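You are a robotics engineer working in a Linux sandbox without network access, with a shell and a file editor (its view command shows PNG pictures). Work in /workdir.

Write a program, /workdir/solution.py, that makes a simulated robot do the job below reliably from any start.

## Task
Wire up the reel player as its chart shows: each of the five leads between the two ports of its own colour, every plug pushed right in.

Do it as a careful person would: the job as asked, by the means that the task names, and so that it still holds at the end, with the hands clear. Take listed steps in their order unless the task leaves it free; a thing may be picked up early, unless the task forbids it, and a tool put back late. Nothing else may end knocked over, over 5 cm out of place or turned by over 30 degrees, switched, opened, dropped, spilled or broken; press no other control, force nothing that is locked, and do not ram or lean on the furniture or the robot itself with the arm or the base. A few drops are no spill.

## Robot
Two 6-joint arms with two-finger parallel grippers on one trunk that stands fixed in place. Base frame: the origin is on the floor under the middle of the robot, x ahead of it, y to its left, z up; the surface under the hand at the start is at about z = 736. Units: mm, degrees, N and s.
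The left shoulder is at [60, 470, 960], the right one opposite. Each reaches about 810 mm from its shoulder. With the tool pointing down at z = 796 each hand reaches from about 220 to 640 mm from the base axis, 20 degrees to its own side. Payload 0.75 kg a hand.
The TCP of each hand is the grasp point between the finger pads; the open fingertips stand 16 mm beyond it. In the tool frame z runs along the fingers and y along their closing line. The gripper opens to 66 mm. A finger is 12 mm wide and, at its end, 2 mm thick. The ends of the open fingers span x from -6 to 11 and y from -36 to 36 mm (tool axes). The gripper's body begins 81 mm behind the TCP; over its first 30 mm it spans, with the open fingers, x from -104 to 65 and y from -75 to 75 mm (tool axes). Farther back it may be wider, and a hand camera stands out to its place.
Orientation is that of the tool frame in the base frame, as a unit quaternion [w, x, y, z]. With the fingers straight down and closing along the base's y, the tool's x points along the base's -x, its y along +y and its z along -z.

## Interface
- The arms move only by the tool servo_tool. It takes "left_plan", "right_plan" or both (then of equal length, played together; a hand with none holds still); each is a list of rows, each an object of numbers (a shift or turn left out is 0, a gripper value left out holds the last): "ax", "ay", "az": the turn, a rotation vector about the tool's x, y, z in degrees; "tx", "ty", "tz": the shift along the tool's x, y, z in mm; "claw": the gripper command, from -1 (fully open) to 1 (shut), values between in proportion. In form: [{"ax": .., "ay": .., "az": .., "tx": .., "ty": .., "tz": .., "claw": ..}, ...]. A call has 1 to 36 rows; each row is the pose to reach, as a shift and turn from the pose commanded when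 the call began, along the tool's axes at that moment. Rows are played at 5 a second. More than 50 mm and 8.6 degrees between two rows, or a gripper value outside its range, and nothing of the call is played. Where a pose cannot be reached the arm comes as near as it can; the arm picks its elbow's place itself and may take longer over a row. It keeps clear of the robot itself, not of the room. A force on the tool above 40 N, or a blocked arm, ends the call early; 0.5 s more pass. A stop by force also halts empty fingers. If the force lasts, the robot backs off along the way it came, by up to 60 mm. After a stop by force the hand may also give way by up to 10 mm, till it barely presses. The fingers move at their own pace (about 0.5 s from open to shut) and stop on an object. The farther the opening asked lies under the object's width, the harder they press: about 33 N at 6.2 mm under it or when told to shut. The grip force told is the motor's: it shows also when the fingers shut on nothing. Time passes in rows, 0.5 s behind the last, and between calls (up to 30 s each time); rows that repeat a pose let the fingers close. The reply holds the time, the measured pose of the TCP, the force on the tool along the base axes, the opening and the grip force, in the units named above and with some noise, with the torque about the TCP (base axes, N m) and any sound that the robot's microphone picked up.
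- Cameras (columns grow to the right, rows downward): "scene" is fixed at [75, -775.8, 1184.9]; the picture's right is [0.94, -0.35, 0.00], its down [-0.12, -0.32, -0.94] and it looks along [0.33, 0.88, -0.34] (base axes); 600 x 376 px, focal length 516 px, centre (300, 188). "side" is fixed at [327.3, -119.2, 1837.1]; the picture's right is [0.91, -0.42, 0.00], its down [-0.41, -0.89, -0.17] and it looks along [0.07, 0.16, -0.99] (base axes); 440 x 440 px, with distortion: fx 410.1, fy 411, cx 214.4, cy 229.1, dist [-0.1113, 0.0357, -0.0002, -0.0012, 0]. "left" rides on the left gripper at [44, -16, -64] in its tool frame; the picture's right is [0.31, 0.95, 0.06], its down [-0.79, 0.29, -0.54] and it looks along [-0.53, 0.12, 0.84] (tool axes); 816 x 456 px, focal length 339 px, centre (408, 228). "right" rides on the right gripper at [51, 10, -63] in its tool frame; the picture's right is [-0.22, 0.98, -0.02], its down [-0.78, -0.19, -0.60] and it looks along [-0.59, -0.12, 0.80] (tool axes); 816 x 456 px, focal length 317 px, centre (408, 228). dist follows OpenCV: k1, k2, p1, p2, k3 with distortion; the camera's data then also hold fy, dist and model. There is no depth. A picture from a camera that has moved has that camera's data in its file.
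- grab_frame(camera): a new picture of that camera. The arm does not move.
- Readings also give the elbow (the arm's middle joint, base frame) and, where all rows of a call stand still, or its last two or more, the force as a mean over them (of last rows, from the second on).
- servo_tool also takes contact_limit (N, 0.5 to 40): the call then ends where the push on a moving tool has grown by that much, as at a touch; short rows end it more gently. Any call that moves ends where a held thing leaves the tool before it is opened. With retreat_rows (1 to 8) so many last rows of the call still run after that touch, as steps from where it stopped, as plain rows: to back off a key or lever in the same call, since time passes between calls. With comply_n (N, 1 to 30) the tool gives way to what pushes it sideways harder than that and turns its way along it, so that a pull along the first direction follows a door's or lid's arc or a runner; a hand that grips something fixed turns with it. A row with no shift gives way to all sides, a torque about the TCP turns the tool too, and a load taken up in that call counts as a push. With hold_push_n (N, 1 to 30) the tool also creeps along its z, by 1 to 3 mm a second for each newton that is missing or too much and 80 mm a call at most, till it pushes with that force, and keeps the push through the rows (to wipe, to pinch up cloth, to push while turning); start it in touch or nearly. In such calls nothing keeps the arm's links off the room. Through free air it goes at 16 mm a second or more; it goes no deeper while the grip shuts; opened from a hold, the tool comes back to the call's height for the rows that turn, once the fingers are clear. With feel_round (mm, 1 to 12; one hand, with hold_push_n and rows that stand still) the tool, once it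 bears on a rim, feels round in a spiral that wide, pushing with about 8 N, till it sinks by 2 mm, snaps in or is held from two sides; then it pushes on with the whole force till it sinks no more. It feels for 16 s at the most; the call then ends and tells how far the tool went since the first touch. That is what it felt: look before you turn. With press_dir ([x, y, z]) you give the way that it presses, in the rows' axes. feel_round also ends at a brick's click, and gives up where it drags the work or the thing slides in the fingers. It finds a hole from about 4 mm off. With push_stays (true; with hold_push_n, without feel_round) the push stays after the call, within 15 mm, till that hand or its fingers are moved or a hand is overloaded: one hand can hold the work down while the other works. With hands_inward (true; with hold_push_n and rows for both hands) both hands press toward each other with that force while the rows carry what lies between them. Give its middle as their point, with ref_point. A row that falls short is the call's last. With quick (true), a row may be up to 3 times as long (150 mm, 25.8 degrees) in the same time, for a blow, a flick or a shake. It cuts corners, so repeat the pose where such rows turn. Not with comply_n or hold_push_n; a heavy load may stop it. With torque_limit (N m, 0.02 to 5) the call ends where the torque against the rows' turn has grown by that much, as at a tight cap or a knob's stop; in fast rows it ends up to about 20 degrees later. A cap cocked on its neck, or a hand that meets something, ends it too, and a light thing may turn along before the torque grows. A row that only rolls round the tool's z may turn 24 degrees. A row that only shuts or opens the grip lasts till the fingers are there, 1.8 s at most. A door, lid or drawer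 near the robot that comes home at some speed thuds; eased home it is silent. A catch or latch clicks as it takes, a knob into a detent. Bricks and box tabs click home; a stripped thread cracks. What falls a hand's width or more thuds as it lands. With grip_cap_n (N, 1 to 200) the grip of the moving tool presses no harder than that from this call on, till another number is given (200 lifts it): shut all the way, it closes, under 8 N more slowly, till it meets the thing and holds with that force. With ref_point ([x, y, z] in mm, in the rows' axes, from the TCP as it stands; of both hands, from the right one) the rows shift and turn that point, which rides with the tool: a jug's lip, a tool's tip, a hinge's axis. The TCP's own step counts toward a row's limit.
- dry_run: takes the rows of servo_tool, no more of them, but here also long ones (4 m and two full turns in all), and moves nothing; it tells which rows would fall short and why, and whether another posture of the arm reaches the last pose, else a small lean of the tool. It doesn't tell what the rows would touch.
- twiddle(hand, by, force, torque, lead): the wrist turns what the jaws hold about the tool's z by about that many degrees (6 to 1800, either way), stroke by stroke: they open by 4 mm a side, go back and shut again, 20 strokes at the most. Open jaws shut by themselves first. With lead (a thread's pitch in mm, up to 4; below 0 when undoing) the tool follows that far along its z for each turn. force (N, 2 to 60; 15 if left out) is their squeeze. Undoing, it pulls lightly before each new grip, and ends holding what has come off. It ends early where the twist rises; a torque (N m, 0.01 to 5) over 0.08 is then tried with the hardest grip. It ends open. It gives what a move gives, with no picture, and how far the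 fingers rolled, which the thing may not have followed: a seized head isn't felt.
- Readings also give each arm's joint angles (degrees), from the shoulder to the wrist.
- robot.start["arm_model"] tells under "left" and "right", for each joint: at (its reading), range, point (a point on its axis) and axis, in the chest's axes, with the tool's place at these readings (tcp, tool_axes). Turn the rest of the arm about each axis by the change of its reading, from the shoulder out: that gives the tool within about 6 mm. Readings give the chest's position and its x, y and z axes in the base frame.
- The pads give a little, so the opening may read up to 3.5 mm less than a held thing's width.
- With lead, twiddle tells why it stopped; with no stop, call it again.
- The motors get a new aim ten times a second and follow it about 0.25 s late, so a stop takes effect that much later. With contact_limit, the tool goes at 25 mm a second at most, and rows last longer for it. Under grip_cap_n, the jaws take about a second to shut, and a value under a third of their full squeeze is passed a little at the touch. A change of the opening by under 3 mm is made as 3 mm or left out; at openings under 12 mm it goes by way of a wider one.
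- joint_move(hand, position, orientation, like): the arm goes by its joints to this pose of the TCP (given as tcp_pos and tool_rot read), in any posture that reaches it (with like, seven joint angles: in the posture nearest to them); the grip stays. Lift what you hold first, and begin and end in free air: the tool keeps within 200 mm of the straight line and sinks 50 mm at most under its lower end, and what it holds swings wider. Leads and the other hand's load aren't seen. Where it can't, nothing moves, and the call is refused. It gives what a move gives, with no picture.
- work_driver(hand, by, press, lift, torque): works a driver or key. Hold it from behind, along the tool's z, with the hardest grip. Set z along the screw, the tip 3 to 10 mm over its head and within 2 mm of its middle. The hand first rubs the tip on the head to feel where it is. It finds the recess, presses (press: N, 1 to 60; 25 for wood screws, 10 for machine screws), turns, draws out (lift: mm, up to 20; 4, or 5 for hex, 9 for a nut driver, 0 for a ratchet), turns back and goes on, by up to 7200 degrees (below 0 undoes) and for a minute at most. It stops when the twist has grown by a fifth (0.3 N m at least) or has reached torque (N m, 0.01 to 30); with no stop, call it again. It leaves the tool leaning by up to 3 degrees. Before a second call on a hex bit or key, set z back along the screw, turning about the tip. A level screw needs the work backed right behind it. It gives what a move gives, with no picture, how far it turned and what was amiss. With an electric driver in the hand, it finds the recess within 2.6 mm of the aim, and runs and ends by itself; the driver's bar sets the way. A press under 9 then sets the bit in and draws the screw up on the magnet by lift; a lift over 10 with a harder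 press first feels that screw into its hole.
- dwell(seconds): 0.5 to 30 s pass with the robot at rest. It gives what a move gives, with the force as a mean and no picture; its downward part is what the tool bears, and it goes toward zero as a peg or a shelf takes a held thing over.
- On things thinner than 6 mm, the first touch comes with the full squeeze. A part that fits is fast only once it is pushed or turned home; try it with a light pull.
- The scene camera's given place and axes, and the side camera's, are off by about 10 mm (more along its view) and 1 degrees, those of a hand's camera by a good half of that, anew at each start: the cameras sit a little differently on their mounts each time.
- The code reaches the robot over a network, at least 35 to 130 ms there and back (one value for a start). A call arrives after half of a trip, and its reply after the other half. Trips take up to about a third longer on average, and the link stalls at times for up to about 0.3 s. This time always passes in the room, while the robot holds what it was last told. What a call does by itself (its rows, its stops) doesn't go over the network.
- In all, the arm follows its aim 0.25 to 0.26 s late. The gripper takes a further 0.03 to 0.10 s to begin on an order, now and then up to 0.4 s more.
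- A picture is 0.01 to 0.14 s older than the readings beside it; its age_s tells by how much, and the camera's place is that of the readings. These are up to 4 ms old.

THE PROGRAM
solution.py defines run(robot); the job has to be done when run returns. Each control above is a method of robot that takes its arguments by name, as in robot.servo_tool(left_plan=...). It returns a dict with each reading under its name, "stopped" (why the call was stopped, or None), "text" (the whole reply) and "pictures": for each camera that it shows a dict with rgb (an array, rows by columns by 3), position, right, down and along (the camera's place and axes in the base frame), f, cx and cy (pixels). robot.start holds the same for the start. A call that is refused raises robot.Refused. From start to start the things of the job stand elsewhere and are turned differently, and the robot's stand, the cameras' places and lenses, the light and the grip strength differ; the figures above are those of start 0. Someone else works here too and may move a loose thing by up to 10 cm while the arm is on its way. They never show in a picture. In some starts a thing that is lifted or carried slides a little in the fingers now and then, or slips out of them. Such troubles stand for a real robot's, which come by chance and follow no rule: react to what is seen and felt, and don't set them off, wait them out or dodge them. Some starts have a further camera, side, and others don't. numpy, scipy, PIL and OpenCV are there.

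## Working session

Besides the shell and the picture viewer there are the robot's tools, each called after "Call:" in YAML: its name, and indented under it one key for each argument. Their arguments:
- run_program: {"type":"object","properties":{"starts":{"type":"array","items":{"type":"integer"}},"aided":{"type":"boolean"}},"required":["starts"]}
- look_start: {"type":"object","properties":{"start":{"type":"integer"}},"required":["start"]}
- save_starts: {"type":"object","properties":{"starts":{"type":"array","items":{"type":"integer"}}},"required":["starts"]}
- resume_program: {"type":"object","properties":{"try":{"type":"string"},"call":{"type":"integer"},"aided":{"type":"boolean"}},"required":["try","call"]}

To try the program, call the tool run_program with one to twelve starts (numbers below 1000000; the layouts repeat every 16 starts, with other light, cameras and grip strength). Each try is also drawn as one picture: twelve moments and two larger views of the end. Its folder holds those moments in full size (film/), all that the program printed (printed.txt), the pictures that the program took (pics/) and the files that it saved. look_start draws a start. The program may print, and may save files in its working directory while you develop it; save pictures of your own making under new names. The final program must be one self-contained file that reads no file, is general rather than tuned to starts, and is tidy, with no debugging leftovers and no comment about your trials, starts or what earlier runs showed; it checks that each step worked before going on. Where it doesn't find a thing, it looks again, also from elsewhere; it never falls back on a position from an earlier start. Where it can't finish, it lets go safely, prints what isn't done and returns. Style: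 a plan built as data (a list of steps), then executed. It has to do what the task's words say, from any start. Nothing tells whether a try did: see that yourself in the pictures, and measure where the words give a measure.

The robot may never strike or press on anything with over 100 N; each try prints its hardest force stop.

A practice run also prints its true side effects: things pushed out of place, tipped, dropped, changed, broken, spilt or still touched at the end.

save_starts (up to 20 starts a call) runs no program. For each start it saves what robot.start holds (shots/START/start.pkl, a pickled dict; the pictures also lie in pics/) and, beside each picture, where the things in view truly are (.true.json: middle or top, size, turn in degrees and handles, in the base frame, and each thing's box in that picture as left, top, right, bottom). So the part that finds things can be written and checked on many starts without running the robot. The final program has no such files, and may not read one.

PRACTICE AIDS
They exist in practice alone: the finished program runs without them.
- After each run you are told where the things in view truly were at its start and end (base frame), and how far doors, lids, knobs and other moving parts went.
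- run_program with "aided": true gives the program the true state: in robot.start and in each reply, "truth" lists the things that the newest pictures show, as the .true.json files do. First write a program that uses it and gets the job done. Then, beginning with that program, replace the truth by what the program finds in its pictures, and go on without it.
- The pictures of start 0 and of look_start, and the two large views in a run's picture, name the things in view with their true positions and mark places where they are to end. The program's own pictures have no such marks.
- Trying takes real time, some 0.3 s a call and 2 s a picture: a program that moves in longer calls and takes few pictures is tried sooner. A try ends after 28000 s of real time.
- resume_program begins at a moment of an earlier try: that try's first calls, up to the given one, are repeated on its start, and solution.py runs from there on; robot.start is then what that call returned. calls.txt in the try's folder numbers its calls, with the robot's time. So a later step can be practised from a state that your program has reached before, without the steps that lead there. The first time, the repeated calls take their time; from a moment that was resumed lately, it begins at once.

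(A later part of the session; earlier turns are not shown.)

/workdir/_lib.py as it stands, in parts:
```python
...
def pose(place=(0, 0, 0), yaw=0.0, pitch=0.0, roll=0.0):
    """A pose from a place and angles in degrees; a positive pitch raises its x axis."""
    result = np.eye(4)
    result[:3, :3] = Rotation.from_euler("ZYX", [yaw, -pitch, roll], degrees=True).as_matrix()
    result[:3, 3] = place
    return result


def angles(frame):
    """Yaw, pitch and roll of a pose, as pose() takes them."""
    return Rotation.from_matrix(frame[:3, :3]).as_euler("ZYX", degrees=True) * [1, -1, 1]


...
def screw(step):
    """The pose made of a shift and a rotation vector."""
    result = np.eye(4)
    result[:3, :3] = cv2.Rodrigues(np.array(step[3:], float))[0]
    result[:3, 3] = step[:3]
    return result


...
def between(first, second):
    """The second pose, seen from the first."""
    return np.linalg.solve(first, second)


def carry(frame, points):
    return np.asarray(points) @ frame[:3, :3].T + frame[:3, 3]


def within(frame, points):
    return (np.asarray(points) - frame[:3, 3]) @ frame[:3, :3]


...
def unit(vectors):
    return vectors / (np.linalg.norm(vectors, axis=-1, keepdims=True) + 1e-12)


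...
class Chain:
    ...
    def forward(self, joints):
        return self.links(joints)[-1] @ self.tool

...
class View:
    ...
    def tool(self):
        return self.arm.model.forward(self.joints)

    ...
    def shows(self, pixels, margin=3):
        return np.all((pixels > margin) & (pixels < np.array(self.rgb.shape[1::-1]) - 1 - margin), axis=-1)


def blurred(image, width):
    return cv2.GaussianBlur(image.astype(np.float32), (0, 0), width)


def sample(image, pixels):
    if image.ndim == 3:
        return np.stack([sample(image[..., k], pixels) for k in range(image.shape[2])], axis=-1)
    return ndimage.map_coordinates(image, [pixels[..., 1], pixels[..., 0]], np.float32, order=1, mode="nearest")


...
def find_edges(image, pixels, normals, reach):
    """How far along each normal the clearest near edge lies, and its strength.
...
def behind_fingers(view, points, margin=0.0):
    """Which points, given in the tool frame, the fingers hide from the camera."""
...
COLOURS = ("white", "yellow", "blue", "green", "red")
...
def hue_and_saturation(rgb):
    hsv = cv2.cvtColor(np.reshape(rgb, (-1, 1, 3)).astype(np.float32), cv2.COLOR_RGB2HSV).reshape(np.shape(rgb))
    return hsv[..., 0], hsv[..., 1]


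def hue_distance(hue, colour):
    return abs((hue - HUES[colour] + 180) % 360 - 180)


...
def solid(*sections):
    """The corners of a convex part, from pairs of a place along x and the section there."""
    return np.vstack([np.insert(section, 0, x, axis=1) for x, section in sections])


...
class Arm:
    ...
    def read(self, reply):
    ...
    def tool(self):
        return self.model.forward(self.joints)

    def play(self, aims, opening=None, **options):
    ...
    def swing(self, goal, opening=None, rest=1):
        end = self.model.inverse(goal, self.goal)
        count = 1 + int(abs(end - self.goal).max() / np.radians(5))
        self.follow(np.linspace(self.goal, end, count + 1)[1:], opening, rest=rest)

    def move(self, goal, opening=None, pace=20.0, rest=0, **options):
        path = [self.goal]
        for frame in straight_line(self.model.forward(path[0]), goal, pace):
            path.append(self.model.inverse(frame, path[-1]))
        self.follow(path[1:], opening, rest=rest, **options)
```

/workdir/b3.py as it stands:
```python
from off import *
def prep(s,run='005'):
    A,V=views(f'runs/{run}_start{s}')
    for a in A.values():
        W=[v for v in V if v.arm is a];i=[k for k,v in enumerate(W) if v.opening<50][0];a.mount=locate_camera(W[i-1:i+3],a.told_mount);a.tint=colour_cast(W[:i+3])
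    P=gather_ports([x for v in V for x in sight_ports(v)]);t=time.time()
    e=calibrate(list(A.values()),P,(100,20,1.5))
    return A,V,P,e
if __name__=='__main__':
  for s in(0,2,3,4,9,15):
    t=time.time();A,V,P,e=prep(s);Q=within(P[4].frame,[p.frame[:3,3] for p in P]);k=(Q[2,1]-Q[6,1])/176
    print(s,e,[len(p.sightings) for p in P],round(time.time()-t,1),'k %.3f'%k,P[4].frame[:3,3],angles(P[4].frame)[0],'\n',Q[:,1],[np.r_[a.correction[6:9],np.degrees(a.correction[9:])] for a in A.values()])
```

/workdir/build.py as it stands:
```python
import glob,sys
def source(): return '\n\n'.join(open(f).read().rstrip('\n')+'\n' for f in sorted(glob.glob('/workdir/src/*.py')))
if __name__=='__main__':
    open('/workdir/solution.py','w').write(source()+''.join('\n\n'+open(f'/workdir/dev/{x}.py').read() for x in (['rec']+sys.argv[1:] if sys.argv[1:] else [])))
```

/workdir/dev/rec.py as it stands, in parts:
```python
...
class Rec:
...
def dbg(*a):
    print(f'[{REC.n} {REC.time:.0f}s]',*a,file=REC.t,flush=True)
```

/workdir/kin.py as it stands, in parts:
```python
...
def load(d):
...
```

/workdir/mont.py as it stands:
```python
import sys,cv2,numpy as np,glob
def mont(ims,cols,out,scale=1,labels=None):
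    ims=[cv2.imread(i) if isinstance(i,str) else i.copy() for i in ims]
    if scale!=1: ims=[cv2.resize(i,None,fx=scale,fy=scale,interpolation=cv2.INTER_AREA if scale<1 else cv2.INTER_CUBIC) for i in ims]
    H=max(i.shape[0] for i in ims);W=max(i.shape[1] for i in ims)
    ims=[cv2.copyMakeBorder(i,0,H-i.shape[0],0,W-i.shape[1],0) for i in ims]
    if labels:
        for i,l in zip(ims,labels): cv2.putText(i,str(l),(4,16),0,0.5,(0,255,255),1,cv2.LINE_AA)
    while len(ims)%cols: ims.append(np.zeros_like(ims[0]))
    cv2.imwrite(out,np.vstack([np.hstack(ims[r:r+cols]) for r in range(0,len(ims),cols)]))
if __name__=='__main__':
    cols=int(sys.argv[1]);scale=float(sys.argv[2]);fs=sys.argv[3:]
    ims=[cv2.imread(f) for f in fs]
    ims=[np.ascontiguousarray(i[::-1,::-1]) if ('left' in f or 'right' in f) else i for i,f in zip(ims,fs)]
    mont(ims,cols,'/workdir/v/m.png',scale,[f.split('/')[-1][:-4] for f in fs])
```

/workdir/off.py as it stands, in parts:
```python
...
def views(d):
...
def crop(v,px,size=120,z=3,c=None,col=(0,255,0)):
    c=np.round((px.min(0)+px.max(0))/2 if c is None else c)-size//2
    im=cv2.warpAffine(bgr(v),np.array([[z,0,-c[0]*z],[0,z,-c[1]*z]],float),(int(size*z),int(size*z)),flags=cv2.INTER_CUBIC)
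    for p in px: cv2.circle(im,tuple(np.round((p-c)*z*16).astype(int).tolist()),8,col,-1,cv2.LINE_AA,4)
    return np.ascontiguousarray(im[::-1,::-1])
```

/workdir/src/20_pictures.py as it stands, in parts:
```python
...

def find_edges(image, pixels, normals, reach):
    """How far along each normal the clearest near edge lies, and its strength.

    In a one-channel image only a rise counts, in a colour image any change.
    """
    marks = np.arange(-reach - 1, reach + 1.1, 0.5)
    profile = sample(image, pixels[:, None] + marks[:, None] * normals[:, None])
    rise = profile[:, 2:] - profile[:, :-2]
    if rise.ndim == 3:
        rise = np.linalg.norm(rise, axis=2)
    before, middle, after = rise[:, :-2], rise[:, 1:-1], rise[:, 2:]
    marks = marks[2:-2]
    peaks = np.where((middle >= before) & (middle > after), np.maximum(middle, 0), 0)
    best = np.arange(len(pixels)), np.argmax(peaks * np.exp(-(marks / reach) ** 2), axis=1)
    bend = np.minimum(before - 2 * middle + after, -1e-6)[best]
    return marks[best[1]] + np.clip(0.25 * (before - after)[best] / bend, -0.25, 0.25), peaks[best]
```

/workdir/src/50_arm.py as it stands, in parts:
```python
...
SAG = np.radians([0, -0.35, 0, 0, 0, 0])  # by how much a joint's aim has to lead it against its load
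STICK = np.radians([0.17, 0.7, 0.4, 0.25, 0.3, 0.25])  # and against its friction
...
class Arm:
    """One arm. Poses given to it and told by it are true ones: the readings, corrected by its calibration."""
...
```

View /workdir/v/m.png

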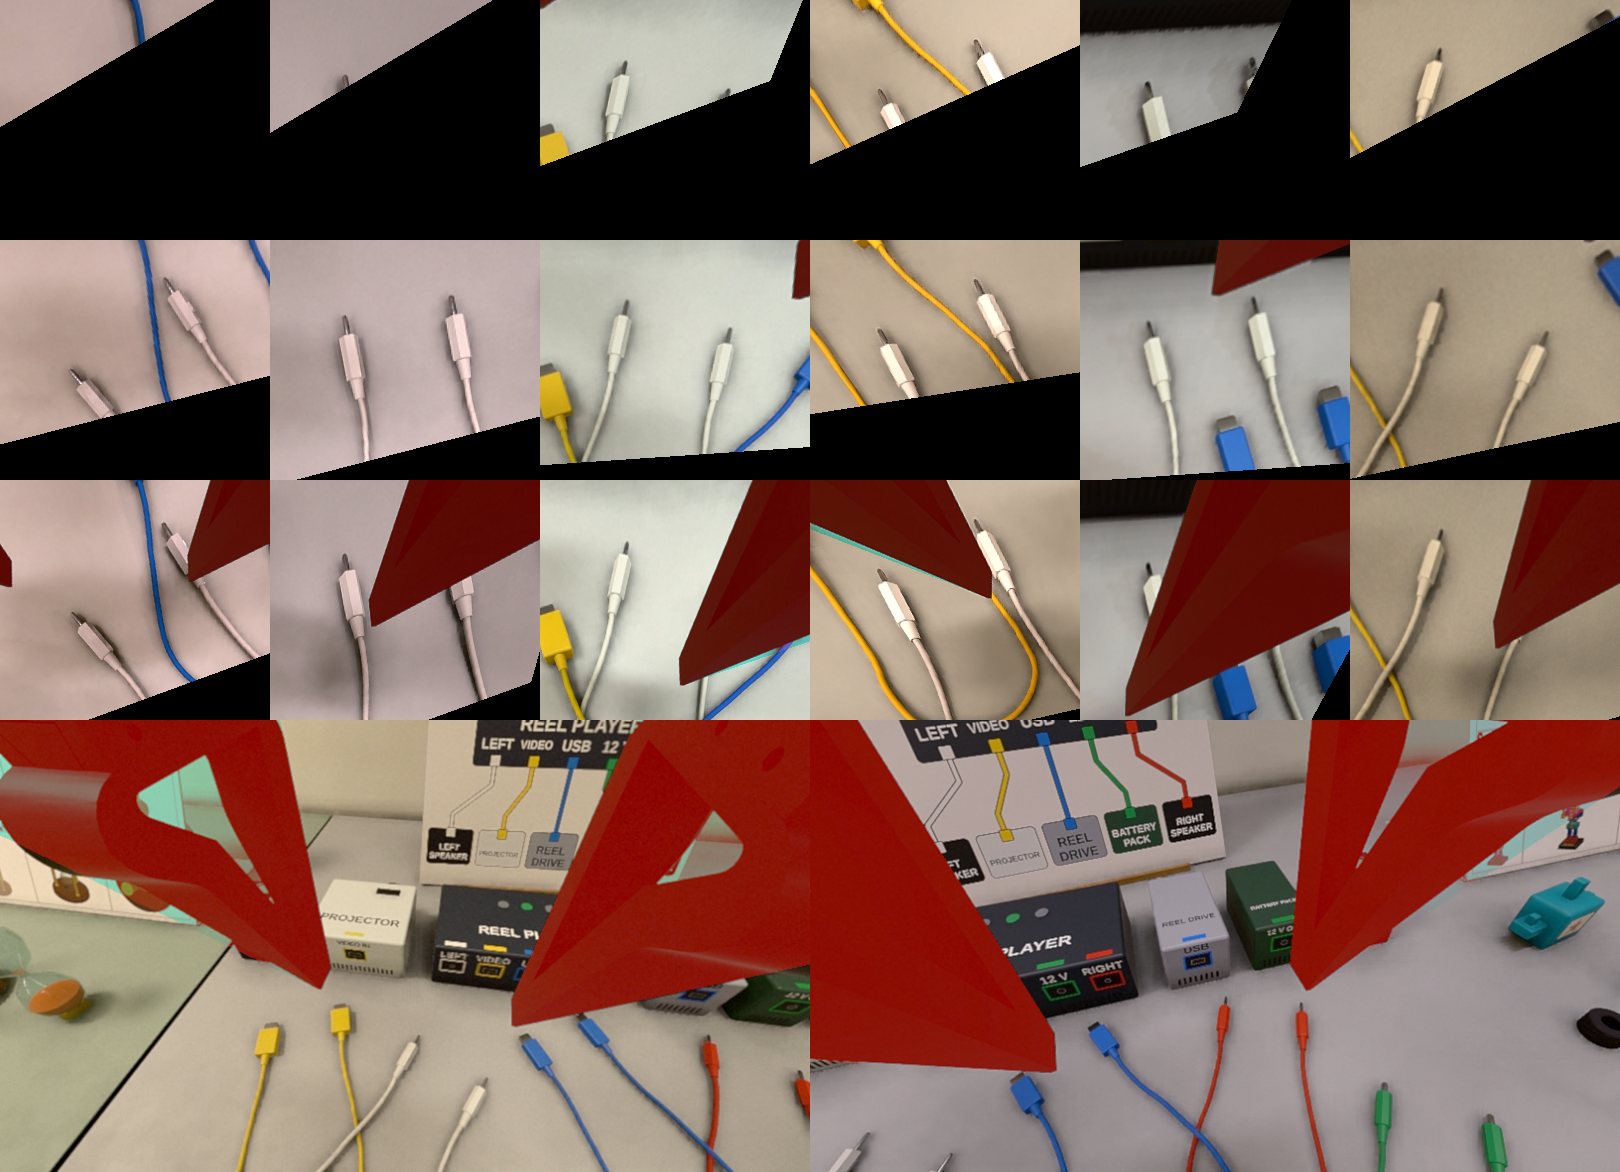

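```bash
cd /workdir && cat > src/40_plugs.py <<'EOF'
# ---------------------------------------------------------------- plugs
# A plug's frame lies in the front face of its body, with x along the metal tip. Pushed home, it is the port's frame.

# Sides of the body; its length, width and height; the boot's length and diameters; the tip's length, width and height.
SOUND_PLUG = (6, (26.7, 11.8, 11.8), (12.2, 8.25, 5.85), (13.0, 3.25, 3.25))
PLUG_SIZES = {
    "white": SOUND_PLUG,
    "yellow": (4, (28.8, 20.1, 11.0), (9.7, 7.8, 5.85), (8.7, 14.0, 4.5)),
    "blue": (4, (28.7, 16.2, 9.45), (9.7, 7.6, 5.9), (8.7, 12.0, 4.5)),
    "green": (8, (26.6, 12.1, 12.1), (12.2, 8.2, 5.8), (8.8, 5.0, 5.0)),
    "red": SOUND_PLUG,
}
CHROMA = {"red": (1, -0.6, -0.4), "yellow": (0.4, 0.6, -1), "green": (-0.6, 1, -0.4), "blue": (-1, 0, 1)}
DEGREES = np.repeat([1, np.pi / 180], 3)
SCATTER = np.vstack([np.zeros(6), np.random.default_rng(0).normal(size=(3000, 6))])


def polygon(sides, width):
    turns = (np.arange(sides) + 0.5) * 2 * np.pi / sides
    return np.c_[np.sin(turns), np.cos(turns)] * width / 2


def rectangle(width, height, rounding):
    return polygon(12, 2 * rounding) + np.sign(polygon(12, 1)) * [width / 2 - rounding, height / 2 - rounding]


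def solid(*sections):
    """The corners of a convex part, from pairs of a place along x and the section there."""
    return np.vstack([np.insert(section, 0, x, axis=1) for x, section in sections])


def bevelled(length, section, bevel):
    end = section * (1 - bevel / section.max(axis=0))
    return solid((-length, end), (bevel - length, section), (-bevel, section), (0, end))


def inside(corners, pixels, margin):
    faces = ConvexHull(corners, qhull_options="QJ").equations
    return (pixels @ faces[:, :2].T + faces[:, 2]).max(axis=1) < margin


@dataclass
class Match:
    """A plug's pose, the share of its visible outline that the pictures bear out, and the share that is visible."""
    frame: np.ndarray
    support: float = 0.0
    visible: float = 0.0


class PlugKind:
    """The plugs of one lead: body, boot, first bit of cable and metal tip."""

    def __init__(self, colour, scale):
        sides, (length, width, height), (boot, thick, thin), (tip, tip_width, tip_height) = PLUG_SIZES[colour]
        if sides == 4:
            body, blade = bevelled(length, rectangle(width, height, 1.2), 0.7), rectangle(tip_width, tip_height, 0.3)
            metal = solid((0, blade), (tip, blade))
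        else:
            body, pin = bevelled(length, polygon(sides, width), 0.4), polygon(12, tip_width)
            metal = solid((0, pin), (tip - 0.7, pin), (tip, 0.7 * pin))
        self.parts = [scale * part for part in (
            body, solid((-length, polygon(16, thick)), (-length - boot, polygon(16, thin))),
            solid((-length - boot, polygon(12, 4.2)), (-length - boot - 10, polygon(12, 4.2))), metal)]
        self.colour, self.round, self.tip = colour, sides > 4, tip * scale
        self.length, self.width, self.height = np.ptp(self.parts[0], axis=0)
        self.middle = pose((-self.length / 2, 0, 0))

    def edge_image(self, view):
        """The picture in which the outline is sought: for a coloured plug one that rises away from it."""
        rgb = blurred(view.rgb, 0.8) / view.arm.tint
        return rgb if self.colour == "white" else -rgb @ np.float32(CHROMA[self.colour])

    def outline(self, view, in_tool):
        """The visible points of the outline in the plug's frame, their normals in the picture, and their share."""
        in_camera = between(view.arm.mount, in_tool)
        corners = [view.pixels(carry(in_camera, part)) for part in self.parts]
        found = []
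        for k in (0, 1, 3) if self.colour == "white" else (0, 1):
            shares, normals = outline(corners[k], 2.0)
            points = shares @ self.parts[k]
            pixels = view.pixels(carry(in_camera, points))
            covered = np.any([inside(other, pixels, 1) for other in corners[:3] if other is not corners[k]], axis=0)
            found.append(np.c_[points, normals][~covered])
        points, normals = np.split(np.vstack(found), [3], axis=1)
        places = carry(in_camera, points)
        seen = view.shows(view.pixels(places)) & ~behind_fingers(view, carry(view.arm.mount, 0.95 * places))
        return points[seen], normals[seen], seen.sum() / max(len(seen), 1)

    def fit(self, views, guess, spread, held=False):
        """The plug near the guess, which may be off by about spread (mm, degrees); if held, in the tool's frame."""
        images = [self.edge_image(view) for view in views]
        tools = [np.eye(4) if held else view.tool for view in views]
        middles = [between(tool @ view.arm.mount, guess @ self.middle) for view, tool in zip(views, tools)]
        spread = spread * DEGREES

        def frame(change):
            return guess @ self.middle @ screw(change * spread) @ np.linalg.inv(self.middle)

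        def project(k, points, changes):
            steps = np.atleast_2d(changes) * spread
            turned = within(self.middle, points) @ Rotation.from_rotvec(-steps[:, 3:]).as_matrix()
            return views[k].pixels(carry(middles[k], turned + steps[:, None, :3]))

        def outlines(change):
            return [self.outline(view, between(tool, frame(change))) for view, tool in zip(views, tools)]

        def search(change, width, gap):
            changes, contrasts = change + width * SCATTER, [np.zeros((len(SCATTER), 1))]
            for k, (points, normals, _) in enumerate(outlines(change)):
                few = slice(0, None, 1 + len(points) // 50)
                pixels, step = project(k, points[few], changes), gap * normals[few]
                plain = images[k].mean(axis=2) if self.colour == "white" else images[k]
                rise = sample(plain, pixels + step) - sample(plain, pixels - step)
                contrasts.append(np.tanh(abs(rise) / 25 if self.colour == "white" else rise / 40))
            return changes[np.argmax(np.hstack(contrasts).mean(axis=1) - 0.003 * (changes ** 2).sum(axis=1))]

        def refine(change):
            for reach in (5, 3, 2, 2):
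                found, edges = outlines(change), []
                for k, (points, normals, _) in enumerate(found):
                    pixels = project(k, points, change)[0]
                    shift, strength = find_edges(images[k], pixels, normals, reach)
                    edges.append((k, points, normals, pixels + shift[:, None] * normals, strength))
                strength = np.concatenate([edge[-1] for edge in edges])
                if len(strength) < 12:
                    return Match(guess)
                weights = np.clip((strength - 3) / 5, 0, 1)

                def gaps(change):
                    return np.concatenate([((project(k, points, change)[0] - seen) * normals).sum(axis=1)
                                           for k, points, normals, seen, _ in edges])

                change = least_squares(lambda change: np.r_[weights * gaps(change), change], change,
                                       loss="cauchy", f_scale=reach / 3, max_nfev=8).x
            support = np.mean(weights * np.exp(-gaps(change) ** 2))
            return Match(frame(change), support, max(visible for _, _, visible in found))

        starts = np.zeros(6), search(search(np.zeros(6), 1.0, 4.0), 0.35, 2.0)
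        return max(map(refine, starts), key=lambda match: match.support)
EOF
cat > src/45_spotting.py <<'EOF'
# ---------------------------------------------------------------- spotting loose plugs


def plan_view(view, places):
    """The colours that a picture shows at these places, with the table near 1, and where it shows them at all."""
    in_camera = within(view.camera, places)
    pixels = view.pixels(in_camera)
    shown = view.shows(pixels) & (in_camera[..., 2] > 20) & ~behind_fingers(view, within(view.tool, places), 0.5)
    rgb = sample(blurred(view.rgb, 0.7), pixels) / view.arm.tint
    return rgb / (np.percentile(rgb[shown], 65) + 1 if shown.any() else 1), shown


def colour_mask(rgb, colour):
    hue, saturation = hue_and_saturation(rgb)
    return (hue_distance(hue, colour) < 24) & (saturation > 0.42) & (rgb.max(axis=-1) > 0.12)


def likeness(kind, rgb, shown):
    """For each cell of a plan view of 1 mm: how much it looks like a plug's front, and the plug's yaw."""
    bright = blurred(np.log(rgb.min(axis=2) + 0.1), 0.8)
    half, length = kind.width / 2, kind.length
    if kind.colour == "white":
        pale = (hue_and_saturation(rgb)[1] < 0.3) & (rgb.min(axis=2) > 0.4) & shown
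        ridges = cv2.morphologyEx(bright, cv2.MORPH_BLACKHAT, np.ones((7, 7)))
        cells = np.argwhere(ndimage.maximum_filter((ridges > 0.15) & shown, 13) & ndimage.maximum_filter(pale, 5))
        mask = blurred(pale, 1.0)
    else:
        mask = blurred(colour_mask(rgb, kind.colour) & shown, 1.0)
        cells = np.argwhere(ndimage.maximum_filter(ndimage.minimum_filter(mask, 5), 9) > 0.7)
    slopes = np.gradient(bright)
    score, yaws = np.zeros((2, *shown.shape))
    for yaw in range(0, 360, 8):
        axes = pose(yaw=yaw)[:2, :2]

        def probe(image, along, across):
            steps = np.rint(np.array(list(itertools.product(along, across))) @ axes.T).astype(int)
            return image[tuple(np.clip(cells[:, None] + steps, 0, np.array(shown.shape) - 1).T)].mean(axis=0)

        body = np.linspace(3 - length, -3, 4)
        if kind.colour == "white":
            pin = (7, 9, 11)
            around = np.min([probe(bright, pin, [-5]), probe(bright, pin, [5]), probe(bright, body, [0])], axis=0)
            grain = abs(slopes[0] * axes[0, 1] + slopes[1] * axes[1, 1]) - abs(slopes[0] * axes[0, 0] + slopes[1] * axes[1, 0])
            grain = blurred(np.tanh(grain / 0.04), 1.0)
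            flanks = np.minimum(probe(grain, body, [-half]), probe(grain, body, [half]))
            value = np.tanh((around - probe(bright, pin, [0])) / 0.25).clip(0) * np.sqrt(flanks.clip(0))
            value *= probe(mask, np.r_[body, -length - 6], [-2, 2]) ** 2
        else:
            value = (0.7 * probe(mask, body, [2 - half, 0, half - 2]) + 0.3 * probe(mask, [-length - 8, -length - 13], [0])
                     - 0.6 * probe(mask, body, [-half - 5, half + 5]) - 0.4 * probe(mask, [8, 12], [-3, 0, 3])
                     - 0.4 * probe(mask, [-length - 8, -length - 13], [-7, 7]))
        better = tuple(cells[value > score[tuple(cells.T)]].T)
        yaws[better] = yaw
        score[tuple(cells.T)] = np.maximum(score[tuple(cells.T)], value)
    return score, yaws


def spot_plugs(view, kind, table, centre, reach):
    """The plugs of one kind that lie on the table within reach of the centre, as far as one picture tells."""
    grid = np.moveaxis(np.mgrid[-reach:reach, -reach:reach], 0, -1) + centre[:2]
    places = np.insert(grid, 2, table + kind.height / 2, axis=2)
    score, yaws = likeness(kind, *plan_view(view, places))
    matches = []
    for _ in range(4):
        cell = np.unravel_index(score.argmax(), score.shape)
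        if score[cell] < 0.35:
            break
        matches.append(kind.fit([view], pose(places[cell], yaws[cell]), (3, 3, 3, 8, 3, 5)))
        matches[-1].like = score[cell]
        score[np.linalg.norm(places - places[cell], axis=2) < 12] = 0
    return matches
EOF
cat > c6.py <<'EOF'
from off import *
for s in(0,3,4,15):
    A,V,P=pickle.load(open(f'v/p{s}.pkl','rb'));Q=within(P[4].frame,[p.frame[:3,3] for p in P]);k=(Q[2,1]-Q[6,1])/176
    T={(t['name'].split()[0],*t['centre'],t['yaw']+90) for v in V for t in v.truth if 'plug' in t['name']}
    for v in (V[6],V[19]):
      for c in COLOURS:
        K=PlugKind(c,k);t0=time.time();M=spot_plugs(v,K,P[4].frame[2,3]-39,v.tool[:3,3]+[50,0,0],250);o=[]
        for m in M:
            p=carry(m.frame,[-14,0,0]);t=min([t for t in T if t[0]==c],key=lambda t:np.linalg.norm(p-t[1:4]));d=np.linalg.norm((p-t[1:4])[:2]);dy=(angles(m.frame)[0]-t[4]+180)%360-180
            o.append(f'{"OK" if d<20 and abs(dy)<15 else "rev" if d<20 else "--"} {m.like:.2f}/{m.support:.2f}/{m.visible:.1f}'+(f'({dy:.0f},{p[2]-t[3]:.0f})' if d<20 and abs(dy)<15 else ''))
        if o: print(s,v.n,c,'%.1fs'%(time.time()-t0),*o)
EOF
OPENBLAS_NUM_THREADS=1 python3 c6.py
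```

```text
0 14 white 0.8s OK 0.79/0.39/1.0(12,-9) rev 0.76/0.67/0.5 rev 0.75/0.44/1.0 OK 0.73/0.54/1.0(6,-10)
0 14 yellow 0.4s OK 0.97/0.95/1.0(1,-11) rev 0.66/0.78/1.0 -- 0.60/0.75/1.0 -- 0.57/0.75/1.0
0 14 blue 0.4s OK 0.99/0.91/1.0(-4,-9) OK 0.98/0.95/1.0(-0,-9) rev 0.69/0.73/1.0 rev 0.69/0.72/1.0
0 14 green 0.3s -- 0.49/0.49/0.6 -- 0.49/0.35/0.9
0 14 red 0.4s OK 0.95/0.96/1.0(-0,-12) rev 0.84/0.53/0.8 rev 0.57/0.67/1.0 OK 0.54/0.94/1.0(1,-10)
0 56 white 0.6s rev 0.73/0.65/0.4 rev 0.64/0.42/0.9 -- 0.56/0.48/1.0 -- 0.55/0.44/1.0
0 56 blue 0.4s OK 1.00/0.77/1.0(-0,-11) rev 0.73/0.68/1.0 -- 0.54/0.51/0.9 rev 0.53/0.68/1.0
0 56 green 0.4s OK 0.98/0.95/1.0(-2,-11) -- 0.79/0.58/1.0 -- 0.77/0.76/1.0 OK 0.72/0.96/0.4(-0,-10)
0 56 red 0.4s OK 0.96/0.96/1.0(0,-10) rev 0.83/0.52/1.0 rev 0.75/0.61/1.0 OK 0.74/0.96/0.8(0,-10)
3 14 white 0.7s -- 0.83/0.52/0.7 OK 0.76/0.69/1.0(-0,-5) OK 0.75/0.93/1.0(-0,-6) rev 0.62/0.67/1.0
3 14 yellow 0.4s OK 1.00/0.96/1.0(-0,-6) OK 0.99/0.95/1.0(-0,-6) rev 0.71/0.76/1.0 rev 0.68/0.78/1.0
3 14 blue 0.4s OK 0.99/0.94/1.0(-0,-10) rev 0.69/0.78/1.0 OK 0.67/0.96/0.7(-0,-6) rev 0.64/0.81/0.7
3 56 white 0.7s -- 0.75/0.39/1.0 rev 0.74/0.63/1.0 OK 0.67/0.89/1.0(-1,-7) rev 0.61/0.55/1.0
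3 56 blue 0.4s OK 0.99/0.96/1.0(-0,-5) OK 0.98/0.97/1.0(-0,-6) rev 0.68/0.81/1.0 rev 0.64/0.75/1.0
3 56 green 0.4s OK 0.99/0.95/1.0(-3,-7) -- 0.80/0.74/0.5 rev 0.80/0.52/1.0 -- 0.73/0.37/1.0
3 56 red 0.4s OK 0.98/0.95/1.0(1,-6) OK 0.97/0.96/1.0(0,-6) -- 0.70/0.46/1.0 rev 0.70/0.55/1.0
4 14 white 0.8s -- 0.85/0.36/1.0 rev 0.84/0.63/0.7 rev 0.83/0.58/1.0 -- 0.83/0.45/1.0
4 14 yellow 0.4s OK 0.98/0.97/1.0(-0,-0) OK 0.98/0.96/1.0(0,-1) rev 0.75/0.83/1.0 rev 0.73/0.88/1.0
4 14 blue 0.4s OK 0.99/0.95/1.0(-0,-6) OK 0.99/0.95/1.0(0,-2) rev 0.70/0.75/1.0 rev 0.67/0.71/1.0
4 14 green 0.4s -- 0.68/0.41/1.0 -- 0.68/0.45/1.0 -- 0.48/0.39/1.0 -- 0.41/0.48/1.0
4 14 red 0.4s OK 0.99/0.97/1.0(-2,-0) OK 0.99/0.97/1.0(-3,-0) -- 0.79/0.43/1.0 rev 0.77/0.62/1.0
4 56 white 0.6s -- 0.65/0.74/0.5 -- 0.59/0.40/1.0 -- 0.58/0.37/1.0 -- 0.58/0.37/1.0
4 56 yellow 0.4s -- 0.64/0.03/1.0 -- 0.63/0.40/1.0 -- 0.55/0.00/1.0 -- 0.52/0.00/1.0
4 56 blue 0.4s OK 0.98/0.92/1.0(-1,-2) OK 0.82/0.92/0.8(0,-6) rev 0.74/0.81/1.0 rev 0.72/0.75/0.8
4 56 green 0.4s OK 0.99/0.94/1.0(0,-1) rev 0.81/0.70/1.0 OK 0.73/0.95/0.9(-1,-1) rev 0.70/0.82/0.9
4 56 red 0.3s OK 0.98/0.95/1.0(-1,-0) OK 0.96/0.96/1.0(-0,-3) -- 0.79/0.55/1.0 -- 0.76/0.52/1.0
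15 14 white 0.7s -- 0.84/0.73/1.0 OK 0.83/0.91/1.0(-1,-5) OK 0.75/0.69/1.0(3,-4) -- 0.74/0.51/1.0
15 14 yellow 0.4s OK 1.00/0.95/1.0(0,-6) OK 0.99/0.94/1.0(1,-10) rev 0.71/0.76/1.0 rev 0.70/0.81/1.0
15 14 blue 0.4s OK 0.99/0.95/1.0(-0,-6) OK 0.97/0.94/1.0(1,-5) rev 0.69/0.78/1.0 rev 0.60/0.78/1.0
15 56 white 0.6s -- 0.55/0.31/1.0 -- 0.54/0.34/1.0 -- 0.54/0.31/1.0 -- 0.51/0.38/1.0
15 56 yellow 0.2s -- 0.53/0.00/1.0
15 56 blue 0.4s OK 0.99/0.95/1.0(0,-6) OK 0.99/0.96/1.0(0,-6) rev 0.73/0.77/1.0 rev 0.70/0.79/1.0
15 56 green 0.4s OK 0.99/0.98/1.0(-2,-5) -- 0.84/0.00/1.0 -- 0.79/0.36/0.9 -- 0.74/0.41/1.0
15 56 red 0.4s OK 0.99/0.94/1.0(0,-9) OK 0.98/0.95/1.0(0,-6) -- 0.79/0.42/1.0 -- 0.79/0.40/1.0
```

```bash
cd /workdir && cat > c7.py <<'EOF'
from off import *
for s in(0,1,2,3,4,9,15):
    if s==1:
        import b3;A,V,P,e=b3.prep(1,'006');V=V[:28];pickle.dump((A,V,P),open('v/p1.pkl','wb'))
    A,V,P=pickle.load(open(f'v/p{s}.pkl','rb'));Q=within(P[4].frame,[p.frame[:3,3] for p in P]);k=(Q[2,1]-Q[6,1])/176;o=[];Z=[]
    for a,v in zip(A.values(),(V[6],V[19])):
      for c in COLOURS[1:]:
        K=PlugKind(c,k)
        for m in spot_plugs(v,K,P[4].frame[2,3]-42,v.tool[:3,3]+[50,0,0],250):
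            if m.support<.9: continue
            W=[w for w in V if w.arm is a and K.outline(w,between(w.tool,m.frame))[2]>.8 and w.opening>50]
            if len(W)<3: continue
            m=K.fit(W,m.frame,(2,2,2,3,2,2));p=carry(m.frame,[-14,0,0]);q=within(P[4].frame,p);o.append(f'{a.name[0]}{c[0]}({q[0]:.0f},{q[1]:.0f}) {K.height/2-q[2]:.1f}');Z.append(p[2]-K.height/2)
    print(s,'k %.3f'%k,*o);pickle.dump((k,np.median(Z)),open(f'v/t{s}.pkl','wb'))
EOF
OPENBLAS_NUM_THREADS=1 python3 c7.py
```

```text
0 k 0.979 ly(-58,269) 37.9 lb(-35,5) 37.9 lb(-44,77) 38.2 rg(-25,-284) 37.5 rr(-148,-116) 35.8 rr(-177,-181) 36.0
1 k 1.032 ly(-46,244) 39.6 ly(-35,316) 39.8 lb(-118,-3) 39.1 lb(-90,-70) 39.3 lr(-108,-128) 39.8 lr(-108,-128) 39.8 rb(-89,-69) 40.6 rg(-117,-312) 40.9 rg(-83,-374) 40.2 rr(-135,-188) 41.2 rr(-108,-126) 40.2
2 k 1.071 ly(-32,263) 41.4 rb(-92,30) 42.1 rb(-62,-36) 41.6 rg(-78,-244) 41.7 rr(-102,-104) 42.0
3 k 0.959 ly(-136,216) 35.8 lb(-102,40) 36.8 rb(-141,-20) 35.5 rb(-102,41) 35.9 rg(-38,-320) 37.4 rr(-122,-158) 37.2 rr(-108,-88) 36.7
4 k 1.009 ly(-36,183) 39.2 ly(-70,247) 39.3 lb(-82,-61) 38.5 lb(-136,-6) 39.2 lr(-147,-202) 39.6 rg(-31,-343) 38.7 rg(-19,-414) 38.9 rr(-126,-134) 38.9 rr(-148,-202) 39.4
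9 k 1.055 ly(-77,219) 40.3 ly(-111,282) 39.9 lb(-128,8) 39.8 rg(-114,-318) 40.7 rg(-83,-256) 40.5 rr(-80,-175) 41.0 rr(-120,-114) 40.9
15 k 0.955 ly(-71,197) 36.5 ly(-106,264) 36.2 lb(-76,-7) 36.0 lb(-41,-71) 37.0 rb(-41,-70) 37.0 rr(-50,-180) 37.6 rr(-77,-247) 37.6
```

```bash
cd /workdir
python3 - <<'EOF'
p='/workdir/src/45_spotting.py';s=open(p).read()
a=s.index("            pin = (7, 9, 11)");b=s.index("        else:\n            value = (0.7")
s=s[:a]+'''            def ridge(along):
                return np.minimum(probe(bright, along, [-4]), probe(bright, along, [4])) - probe(bright, along, [0])

            pin = np.minimum(ridge([9, 11]), probe(bright, [-6, -3, 0], [0]) - probe(bright, [9, 11], [0]))
            grain = blurred(np.tanh((abs(slopes @ axes[:, 1]) - abs(slopes @ axes[:, 0])) / 0.03), 1.2)
            sides = [min(1, 1) * probe(grain, along, [side * across]).clip(0) for side in (1, -1)
                     for along, across in ((body, half), ([-length - 4, -length - 8], 3.5))]
            value = np.tanh((pin - ridge([20, 23]).clip(0)) / 0.3) * np.prod(sides, axis=0) ** 0.125
            value *= probe(mask, np.r_[body, -length - 6], [-2, 2]) ** 2
'''+s[b:]
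s=s.replace("slopes = np.gradient(bright)","slopes = np.dstack(np.gradient(bright))").replace("axes = pose(yaw=yaw)[:2, :2]","axes = np.float32(pose(yaw=yaw)[:2, :2])").replace("min(1, 1) * ","")
open(p,'w').write(s)
EOF
cat > c8.py <<'EOF'
from off import *
ims=[];L=[]
for s in(0,1,2,3,4,9,15):
    A,V,P=pickle.load(open(f'v/p{s}.pkl','rb'));k,tz=pickle.load(open(f'v/t{s}.pkl','rb'))
    T={(t['name'].split()[0],*t['centre'],t['yaw']+90) for v in V for t in v.truth if 'plug' in t['name']};c='white';o=[]
    for v in (V[0],V[6],V[11]):
        K=PlugKind(c,k);t0=time.time();M=spot_plugs(v,K,tz,np.r_[350,150],160);o.append('|')
        for m in M:
            p=carry(m.frame,[-14,0,0]);t=min([t for t in T if t[0]==c],key=lambda t:np.linalg.norm(p-t[1:4]));d=np.linalg.norm((p-t[1:4])[:2]);dy=(angles(m.frame)[0]-t[4]+180)%360-180;ok=d<20 and abs(dy)<15
            o.append(f'{"OK" if ok else "-"}{m.like*100:.0f}/{m.support*100:.0f}')
            if (ok and m.support<.8) or (not ok and m.support>.65): ims.append(crop(v,v.pixels(within(v.camera,carry(m.frame,K.outline(v,between(v.tool,m.frame))[0])))[::2],90 if v is not V[11] else 180,2.4 if v is not V[11] else 1.2));L.append(o[-1])
    print(s,*o)
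mont(ims[:21],7,'v/m.png',1,L)
EOF
OPENBLAS_NUM_THREADS=1 python3 c8.py
```

```text
0 | OK78/62 -75/44 -74/64 -71/48 | OK81/53 OK79/70 -71/38 -68/54 | OK80/85 -79/49 -77/47 OK77/45
1 | OK74/88 -74/45 OK69/90 -63/40 | -72/44 -71/48 OK70/91 -68/62 | -78/54 OK78/95 -63/30 -61/55
2 | -69/70 -67/42 -67/48 -67/52 | -71/55 -65/59 -65/67 OK65/75 | OK75/81 -75/40 -74/47 -74/56
3 | -78/35 -76/49 -74/39 OK73/87 | OK75/70 OK73/95 -71/54 -69/37 | OK79/95 -73/41 -71/51 -68/42
4 | -71/64 -69/71 -67/45 -64/46 | OK75/91 -73/42 -70/64 -69/69 | -82/45 -81/37 -76/53 -74/36
9 | -70/46 -68/67 -65/51 -64/54 | OK81/93 OK79/83 -74/39 -72/35 | -77/40 -76/33 -75/32 -67/55
15 | OK85/90 OK84/93 -76/62 -75/52 | -79/74 OK75/89 -74/64 OK73/72 | -85/71 -81/38 -79/42 OK79/93
```

View /workdir/v/m.png

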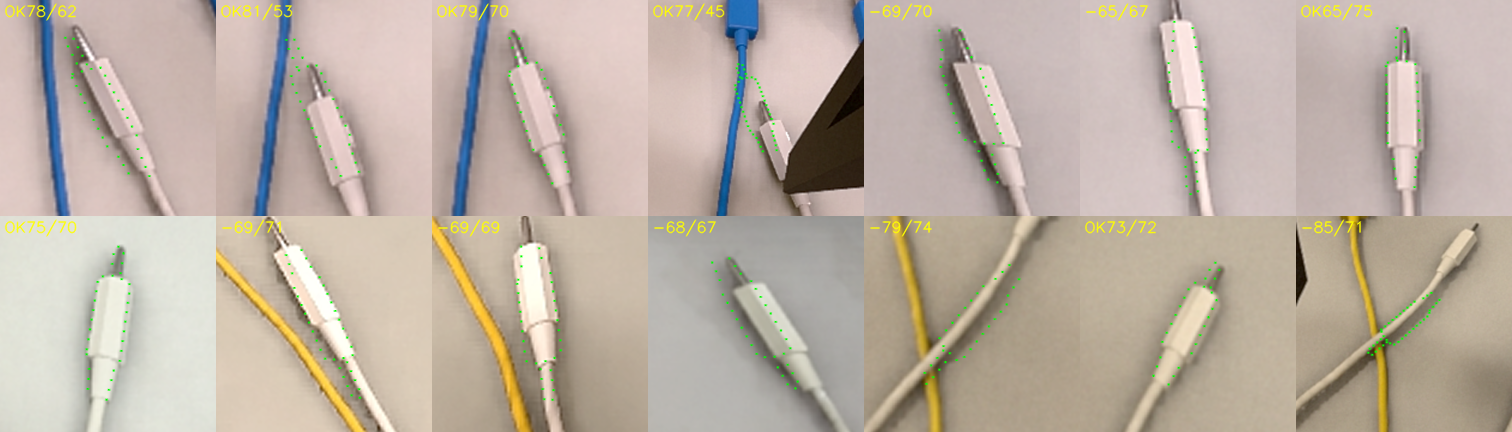

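```bash
cd /workdir && cat > c9.py <<'EOF'
from off import *
import b3
ims=[];Z=[]
for s in(0,2,3,4,9,15):
    A,V,P=pickle.load(open(f'v/p{s}.pkl','rb'));k,tz=pickle.load(open(f'v/t{s}.pkl','rb'));v=V[6]
    c=max({tuple(t['centre']) for v in V for t in v.truth if t['name']=='white sound plug'});Z.append((v,v.pixels(within(v.camera,[c[0],c[1],tz+5])),110))
A,V,P,e=b3.prep(1,'006');N={v.n:v for v in V}
for n in(68,75): Z.append((N[n],N[n].pixels(within(N[n].arm.mount,[10,0,14 if n>70 else 35])),200))
for v,p,sz in Z:
    r=cv2.getRectSubPix(v.rgb,(sz,sz),tuple(p))[::-1,::-1];f=blurred(r,1.0)/v.arm.tint+3;l=np.log(f);w=(l[...,0]+l[...,1])/2-l[...,2];w-=np.median(w);b=l.mean(2);b-=np.median(b)
    for im in(r[...,::-1],np.dstack([128+w*1000]*3),np.dstack([128+w*700+b*250]*3)): ims.append(cv2.resize(im.clip(0,255).astype('u1'),(200,200),interpolation=cv2.INTER_CUBIC))
mont([ims[i+3*j] for i in range(3) for j in range(8)],8,'v/m.png')
EOF
OPENBLAS_NUM_THREADS=1 python3 c9.py
```

```text
(no output)
```

View /workdir/v/m.png

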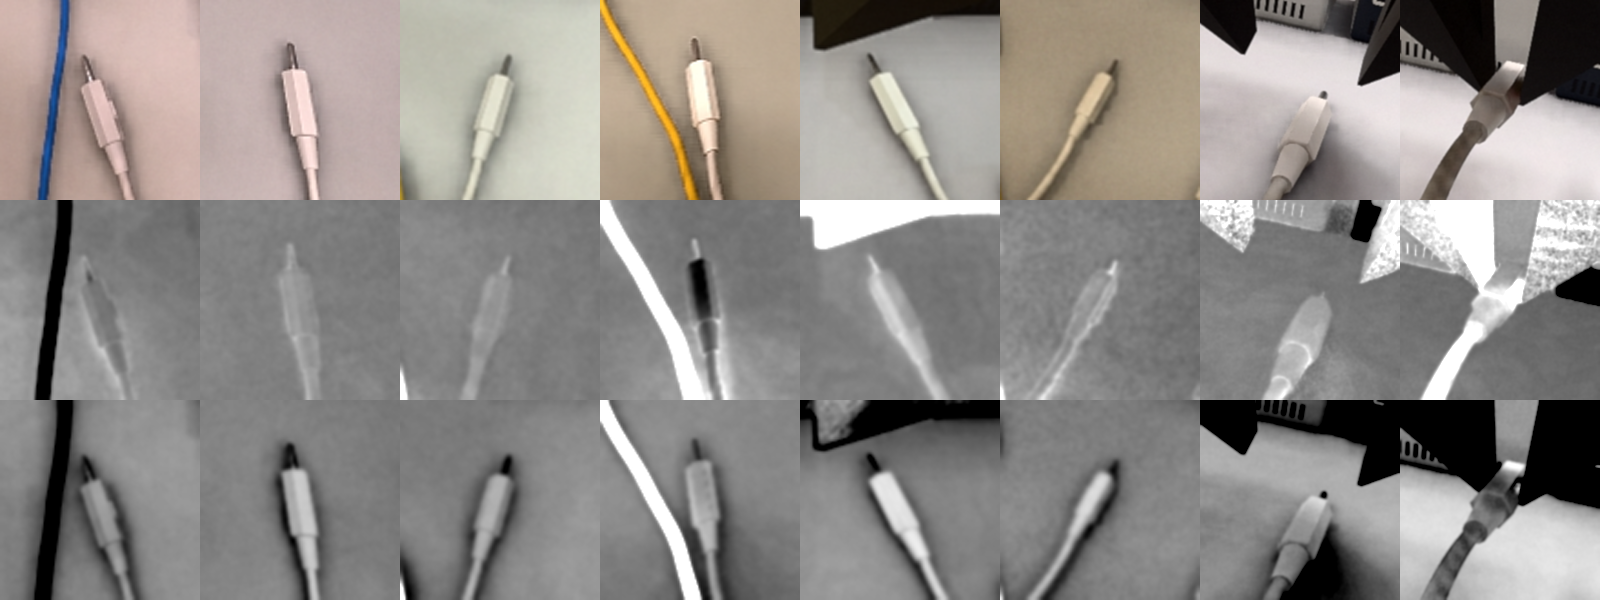

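```bash
cd /workdir && python3 - <<'EOF'
p='/workdir/src/45_spotting.py';s=open(p).read()
a=s.index("def likeness");b=s.index("def spot_plugs")
s=s[:a]+'''def lead_mask(rgb, colour):
    """From 0 to 1: where a plan view of 1 mm shows a lead of this colour."""
    hue, saturation = hue_and_saturation(rgb)
    if colour != "white":
        return np.float32((hue_distance(hue, colour) < 24) & (saturation > 0.42) & (rgb.max(axis=-1) > 0.12))
    pale = np.where(saturation < 0.3, paleness(blurred(rgb, 0.7)), -0.1)
    return np.tanh(cv2.morphologyEx(pale, cv2.MORPH_TOPHAT, cv2.getStructuringElement(cv2.MORPH_ELLIPSE, (21, 21))) / 0.15)


def likeness(kind, rgb, shown):
    """For each cell of a plan view of 1 mm: how much it looks like a plug's front, and the plug's yaw."""
    mask = blurred(lead_mask(rgb, kind.colour) * shown, 0.8)
    bright = blurred(np.log(rgb.max(axis=2) + 0.1), 0.8)
    cells = np.argwhere(ndimage.maximum_filter(ndimage.minimum_filter(mask, 5), 9) > 0.4)
    half, body, boot = kind.width / 2, np.linspace(3 - kind.length, -2, 4), [-kind.length - 7, -kind.length - 12]
    yaws, values = np.arange(0, 360, 8), []
    for yaw in yaws:
        def probe(image, along, across):
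            steps = np.rint(np.array(list(itertools.product(along, across))) @ pose(yaw=-yaw)[:2, :2]).astype(int)
            return image[tuple(np.clip(cells[:, None] + steps, 0, np.array(shown.shape) - 1).T)].mean(axis=0)

        value = (0.7 * probe(mask, body, [2.5 - half, 0, half - 2.5]) + 0.3 * probe(mask, boot, [0])
                 - 0.6 * probe(mask, body, [-half - 4, half + 4]) - 0.4 * probe(mask, boot, [-7, 7])
                 - 0.5 * probe(mask, [7, 11], [-1, 1]))
        if kind.colour == "white":
            pin = np.minimum(probe(bright, [8, 11], [-5, 5]), probe(bright, body, [0])) - probe(bright, [8, 11], [0])
            value *= 0.5 + 0.5 * np.tanh(pin / 0.2)
        values.append(value)
    score, heading = np.zeros((2, *shown.shape))
    score[tuple(cells.T)], heading[tuple(cells.T)] = np.max(values, axis=0), yaws[np.argmax(values, axis=0)]
    return score, heading


'''+s[b:]
a=s.index("def colour_mask");b=s.index("def lead_mask");s=s[:a]+s[b:]
s=s.replace("(3, 3, 3, 8, 3, 5)","(2.5, 1.5, 1.5, 8, 2, 4)").replace("< 0.35:","< 0.3:")
open(p,'w').write(s)

p='/workdir/src/40_plugs.py';s=open(p).read()
a=s.index("    def edge_image");b=s.index("    def fit(")
s=s[:a]+'''    def edge_image(self, view):
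        """The picture in a form that rises on the way out of such a plug."""
        rgb = blurred(view.rgb, 0.8) / view.arm.tint
        if self.colour == "white":
            return -rgb.mean(axis=2) * (1 + 2 * np.clip(warmth(rgb / 150), -0.05, 0.1))
        return -rgb @ np.float32(CHROMA[self.colour])

    def creases(self, eye):
        """Points on the edges between those faces of the body that are turned to the eye, and their directions."""
        front, back = solid((0, self.section)), solid((-self.length, self.section))
        middles = (front + np.roll(front, 1, axis=0)) / 2
        facing = (unit(eye - middles) * unit(middles)).sum(axis=1) > 0.2
        end = back if eye[0] < 0 else front
        edges = np.vstack([np.c_[front, back][facing & np.roll(facing, -1)], np.c_[end, np.roll(end, 1, axis=0)][facing]])
        return edges.reshape(-1, 2, 3)

    def outline(self, view, in_tool):
        """The visible points of the edges in the plug's frame, their normals in the picture,
        how far each may as well be a fall as a rise, and the share of the points that is visible."""
        in_camera = between(view.arm.mount, in_tool)
        corners = [view.pixels(carry(in_camera, part)) for part in self.parts]
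        white, found = self.colour == "white", []

        def add(points, normals, either, part):
            pixels = view.pixels(carry(in_camera, points))
            covered = np.any([inside(corners[other], pixels, 1) for other in {0, 1, 2} - {part}], axis=0)
            found.append(np.c_[points, normals, np.full(len(points), either)][~covered])

        for part in (0, 1, 3) if white else (0, 1):
            shares, normals = outline(corners[part], 2.0)
            add(shares @ self.parts[part], -normals if part == 3 else normals, 0.5 * white, part)
        for edge in self.creases(within(in_camera, (0, 0, 0))) if white else ():
            along = np.subtract(*view.pixels(carry(in_camera, edge)))
            points = np.linspace(*edge, 3 + int(min(np.linalg.norm(along), 200) / 6))[1:-1]
            add(points, np.tile(unit(along[::-1] * [1, -1]), (len(points), 1)), 1.0, 0)
        found = np.vstack(found)
        places = carry(in_camera, found[:, :3])
        seen = view.shows(view.pixels(places)) & ~behind_fingers(view, carry(view.arm.mount, 0.95 * places))
        return found[seen, :3], found[seen, 3:5], found[seen, 5], seen.sum() / max(len(seen), 1)

'''+s[b:]
s=s.replace('''        self.middle = pose((-self.length / 2, 0, 0))
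''','''        self.middle, self.section = pose((-self.length / 2, 0, 0)), polygon(sides, self.width)
''')
s=s.replace('''@dataclass
class Match''','''def warmth(rgb):
    return np.log(rgb + 0.02) @ np.float32([0.5, 0.5, -1])


def paleness(rgb):
    """The white lead is both lighter and warmer than the table."""
    return np.log(rgb.mean(axis=-1) + 0.02) + 2.5 * warmth(rgb)


@dataclass
class Match''')
s=s.replace("(points, normals, _) in enumerate","(points, normals, either, _) in enumerate").replace("for _, _, visible in found","for *_, visible in found")
s=s.replace('''                plain = images[k].mean(axis=2) if self.colour == "white" else images[k]
                rise = sample(plain, pixels + step) - sample(plain, pixels - step)
                contrasts.append(np.tanh(abs(rise) / 25 if self.colour == "white" else rise / 40))
''','''                rise = np.tanh((sample(images[k], pixels + step) - sample(images[k], pixels - step)) / 30)
                contrasts.append(np.maximum(rise, -either[few] * rise))
''')
s=s.replace("find_edges(images[k], pixels, normals, reach)","find_edges(images[k], pixels, normals, reach, either[:, None])")
open(p,'w').write(s)
p='/workdir/src/20_pictures.py';s=open(p).read()
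a=s.index("def find_edges");b=s.index("    marks = np.arange(-reach")
s=s[:a]+'''def find_edges(image, pixels, normals, reach, either=0.0):
    """How far along each normal the clearest near rise lies, and its strength; a fall counts by the share either."""
'''+s[b:]
s=s.replace('''    if rise.ndim == 3:
        rise = np.linalg.norm(rise, axis=2)
''','''    rise = np.maximum(rise, -either * rise)
''')
open(p,'w').write(s)
EOF
OPENBLAS_NUM_THREADS=1 python3 c8.py
```

```text
0 | -60/40 -57/40 -53/36 OK51/87 | -68/31 OK68/71 -55/38 -54/40 | OK77/76 -57/39 -55/31 -53/37
1 | OK93/84 OK91/82 -65/58 -63/52 | OK87/85 OK69/94 -62/59 -56/59 | OK86/87 -65/47 -64/11 -52/26
2 | OK77/93 OK73/82 -66/55 -63/50 | OK94/89 OK89/88 -73/60 -73/56 | OK77/84 OK58/34 -54/37 -51/37
3 | OK78/87 OK72/90 -65/57 -59/56 | OK91/86 OK88/91 -66/51 -59/50 | OK92/89 -69/34 -67/40 -63/19
4 | OK64/82 OK63/92 -56/50 -51/51 | OK81/92 OK75/91 -64/50 -63/34 | -73/40 -70/37 OK66/90 -58/27
9 | OK84/87 OK79/78 -77/49 -63/47 | OK95/88 OK95/76 -75/55 -70/56 | -58/21 -53/29 -51/25 -50/47
15 | OK96/90 OK95/84 -76/47 -68/53 | OK93/74 OK86/78 -67/61 -66/46 | OK86/91 -70/26 -67/58 -64/40
```

```bash
cd /workdir && cat > dev/e3.py <<'EOF'
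def run(robot):
    robot=Rec(robot);arms=[Arm(robot,h) for h in('left','right')];rng=np.random.default_rng(0)
    for a in arms: a.swing(P(a,330,330,1000,0,0,0))
    for a,p in zip(arms,((480,60,870,0,38,0),(480,260,870,0,20,0))):
        G0=P(a,*p);a.swing(G0,rest=2)
        for nm,pat in(('alt10',np.linspace(2.5,.5,10)*(-1)**np.arange(10)),('dbl12',np.repeat(np.linspace(1.6,.5,6)*(-1)**np.arange(6),2)),('alt20',np.linspace(4,.5,20)*(-1)**np.arange(20)),('dbl24',np.repeat(np.linspace(1.8,.5,12)*(-1)**np.arange(12),2)),('push',None)):
            for t in range(3):
                G=pose(rng.normal(size=3)*8)@G0;a.trim*=0;a.move(G,rest=1);E=[np.linalg.norm(a.tool[:3,3]-G[:3,3])];lead=SAG+STICK*a.heading;hd=a.heading.copy()
                for it in range(4 if pat is not None else 9):
                    if pat is not None:
                        a.play([a.chain.forward(a.goal+SAG+a.trim+STICK*w) for w in np.r_[pat,0]]);a.trim+=(a.goal-a.joints)*(1 if it==0 else .7)
                    else:
                        e=a.goal-a.joints;m=abs(e)>np.radians(.03);lead=lead+m*(e+(np.sign(e)!=np.sign(hd))*np.sign(e)*STICK*1.2);hd=np.where(m,np.sign(e),hd);a.play([a.chain.forward(a.goal+lead)])
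                    E.append(np.linalg.norm(a.tool[:3,3]-G[:3,3]))
                e=np.degrees(a.joints-a.goal);q=a.tool[:3,3];a.read(robot.dwell(seconds=2));d1=np.linalg.norm(a.tool[:3,3]-q);a.play([a.aim]*3)
                dbg(nm,np.array(E),e,'dwell %.2f still %.2f'%(d1,np.linalg.norm(a.tool[:3,3]-q)))
        a.swing(P(a,330,330,1000,0,0,0))
EOF
python3 build.py setup e3
```

```text
(no output)
```

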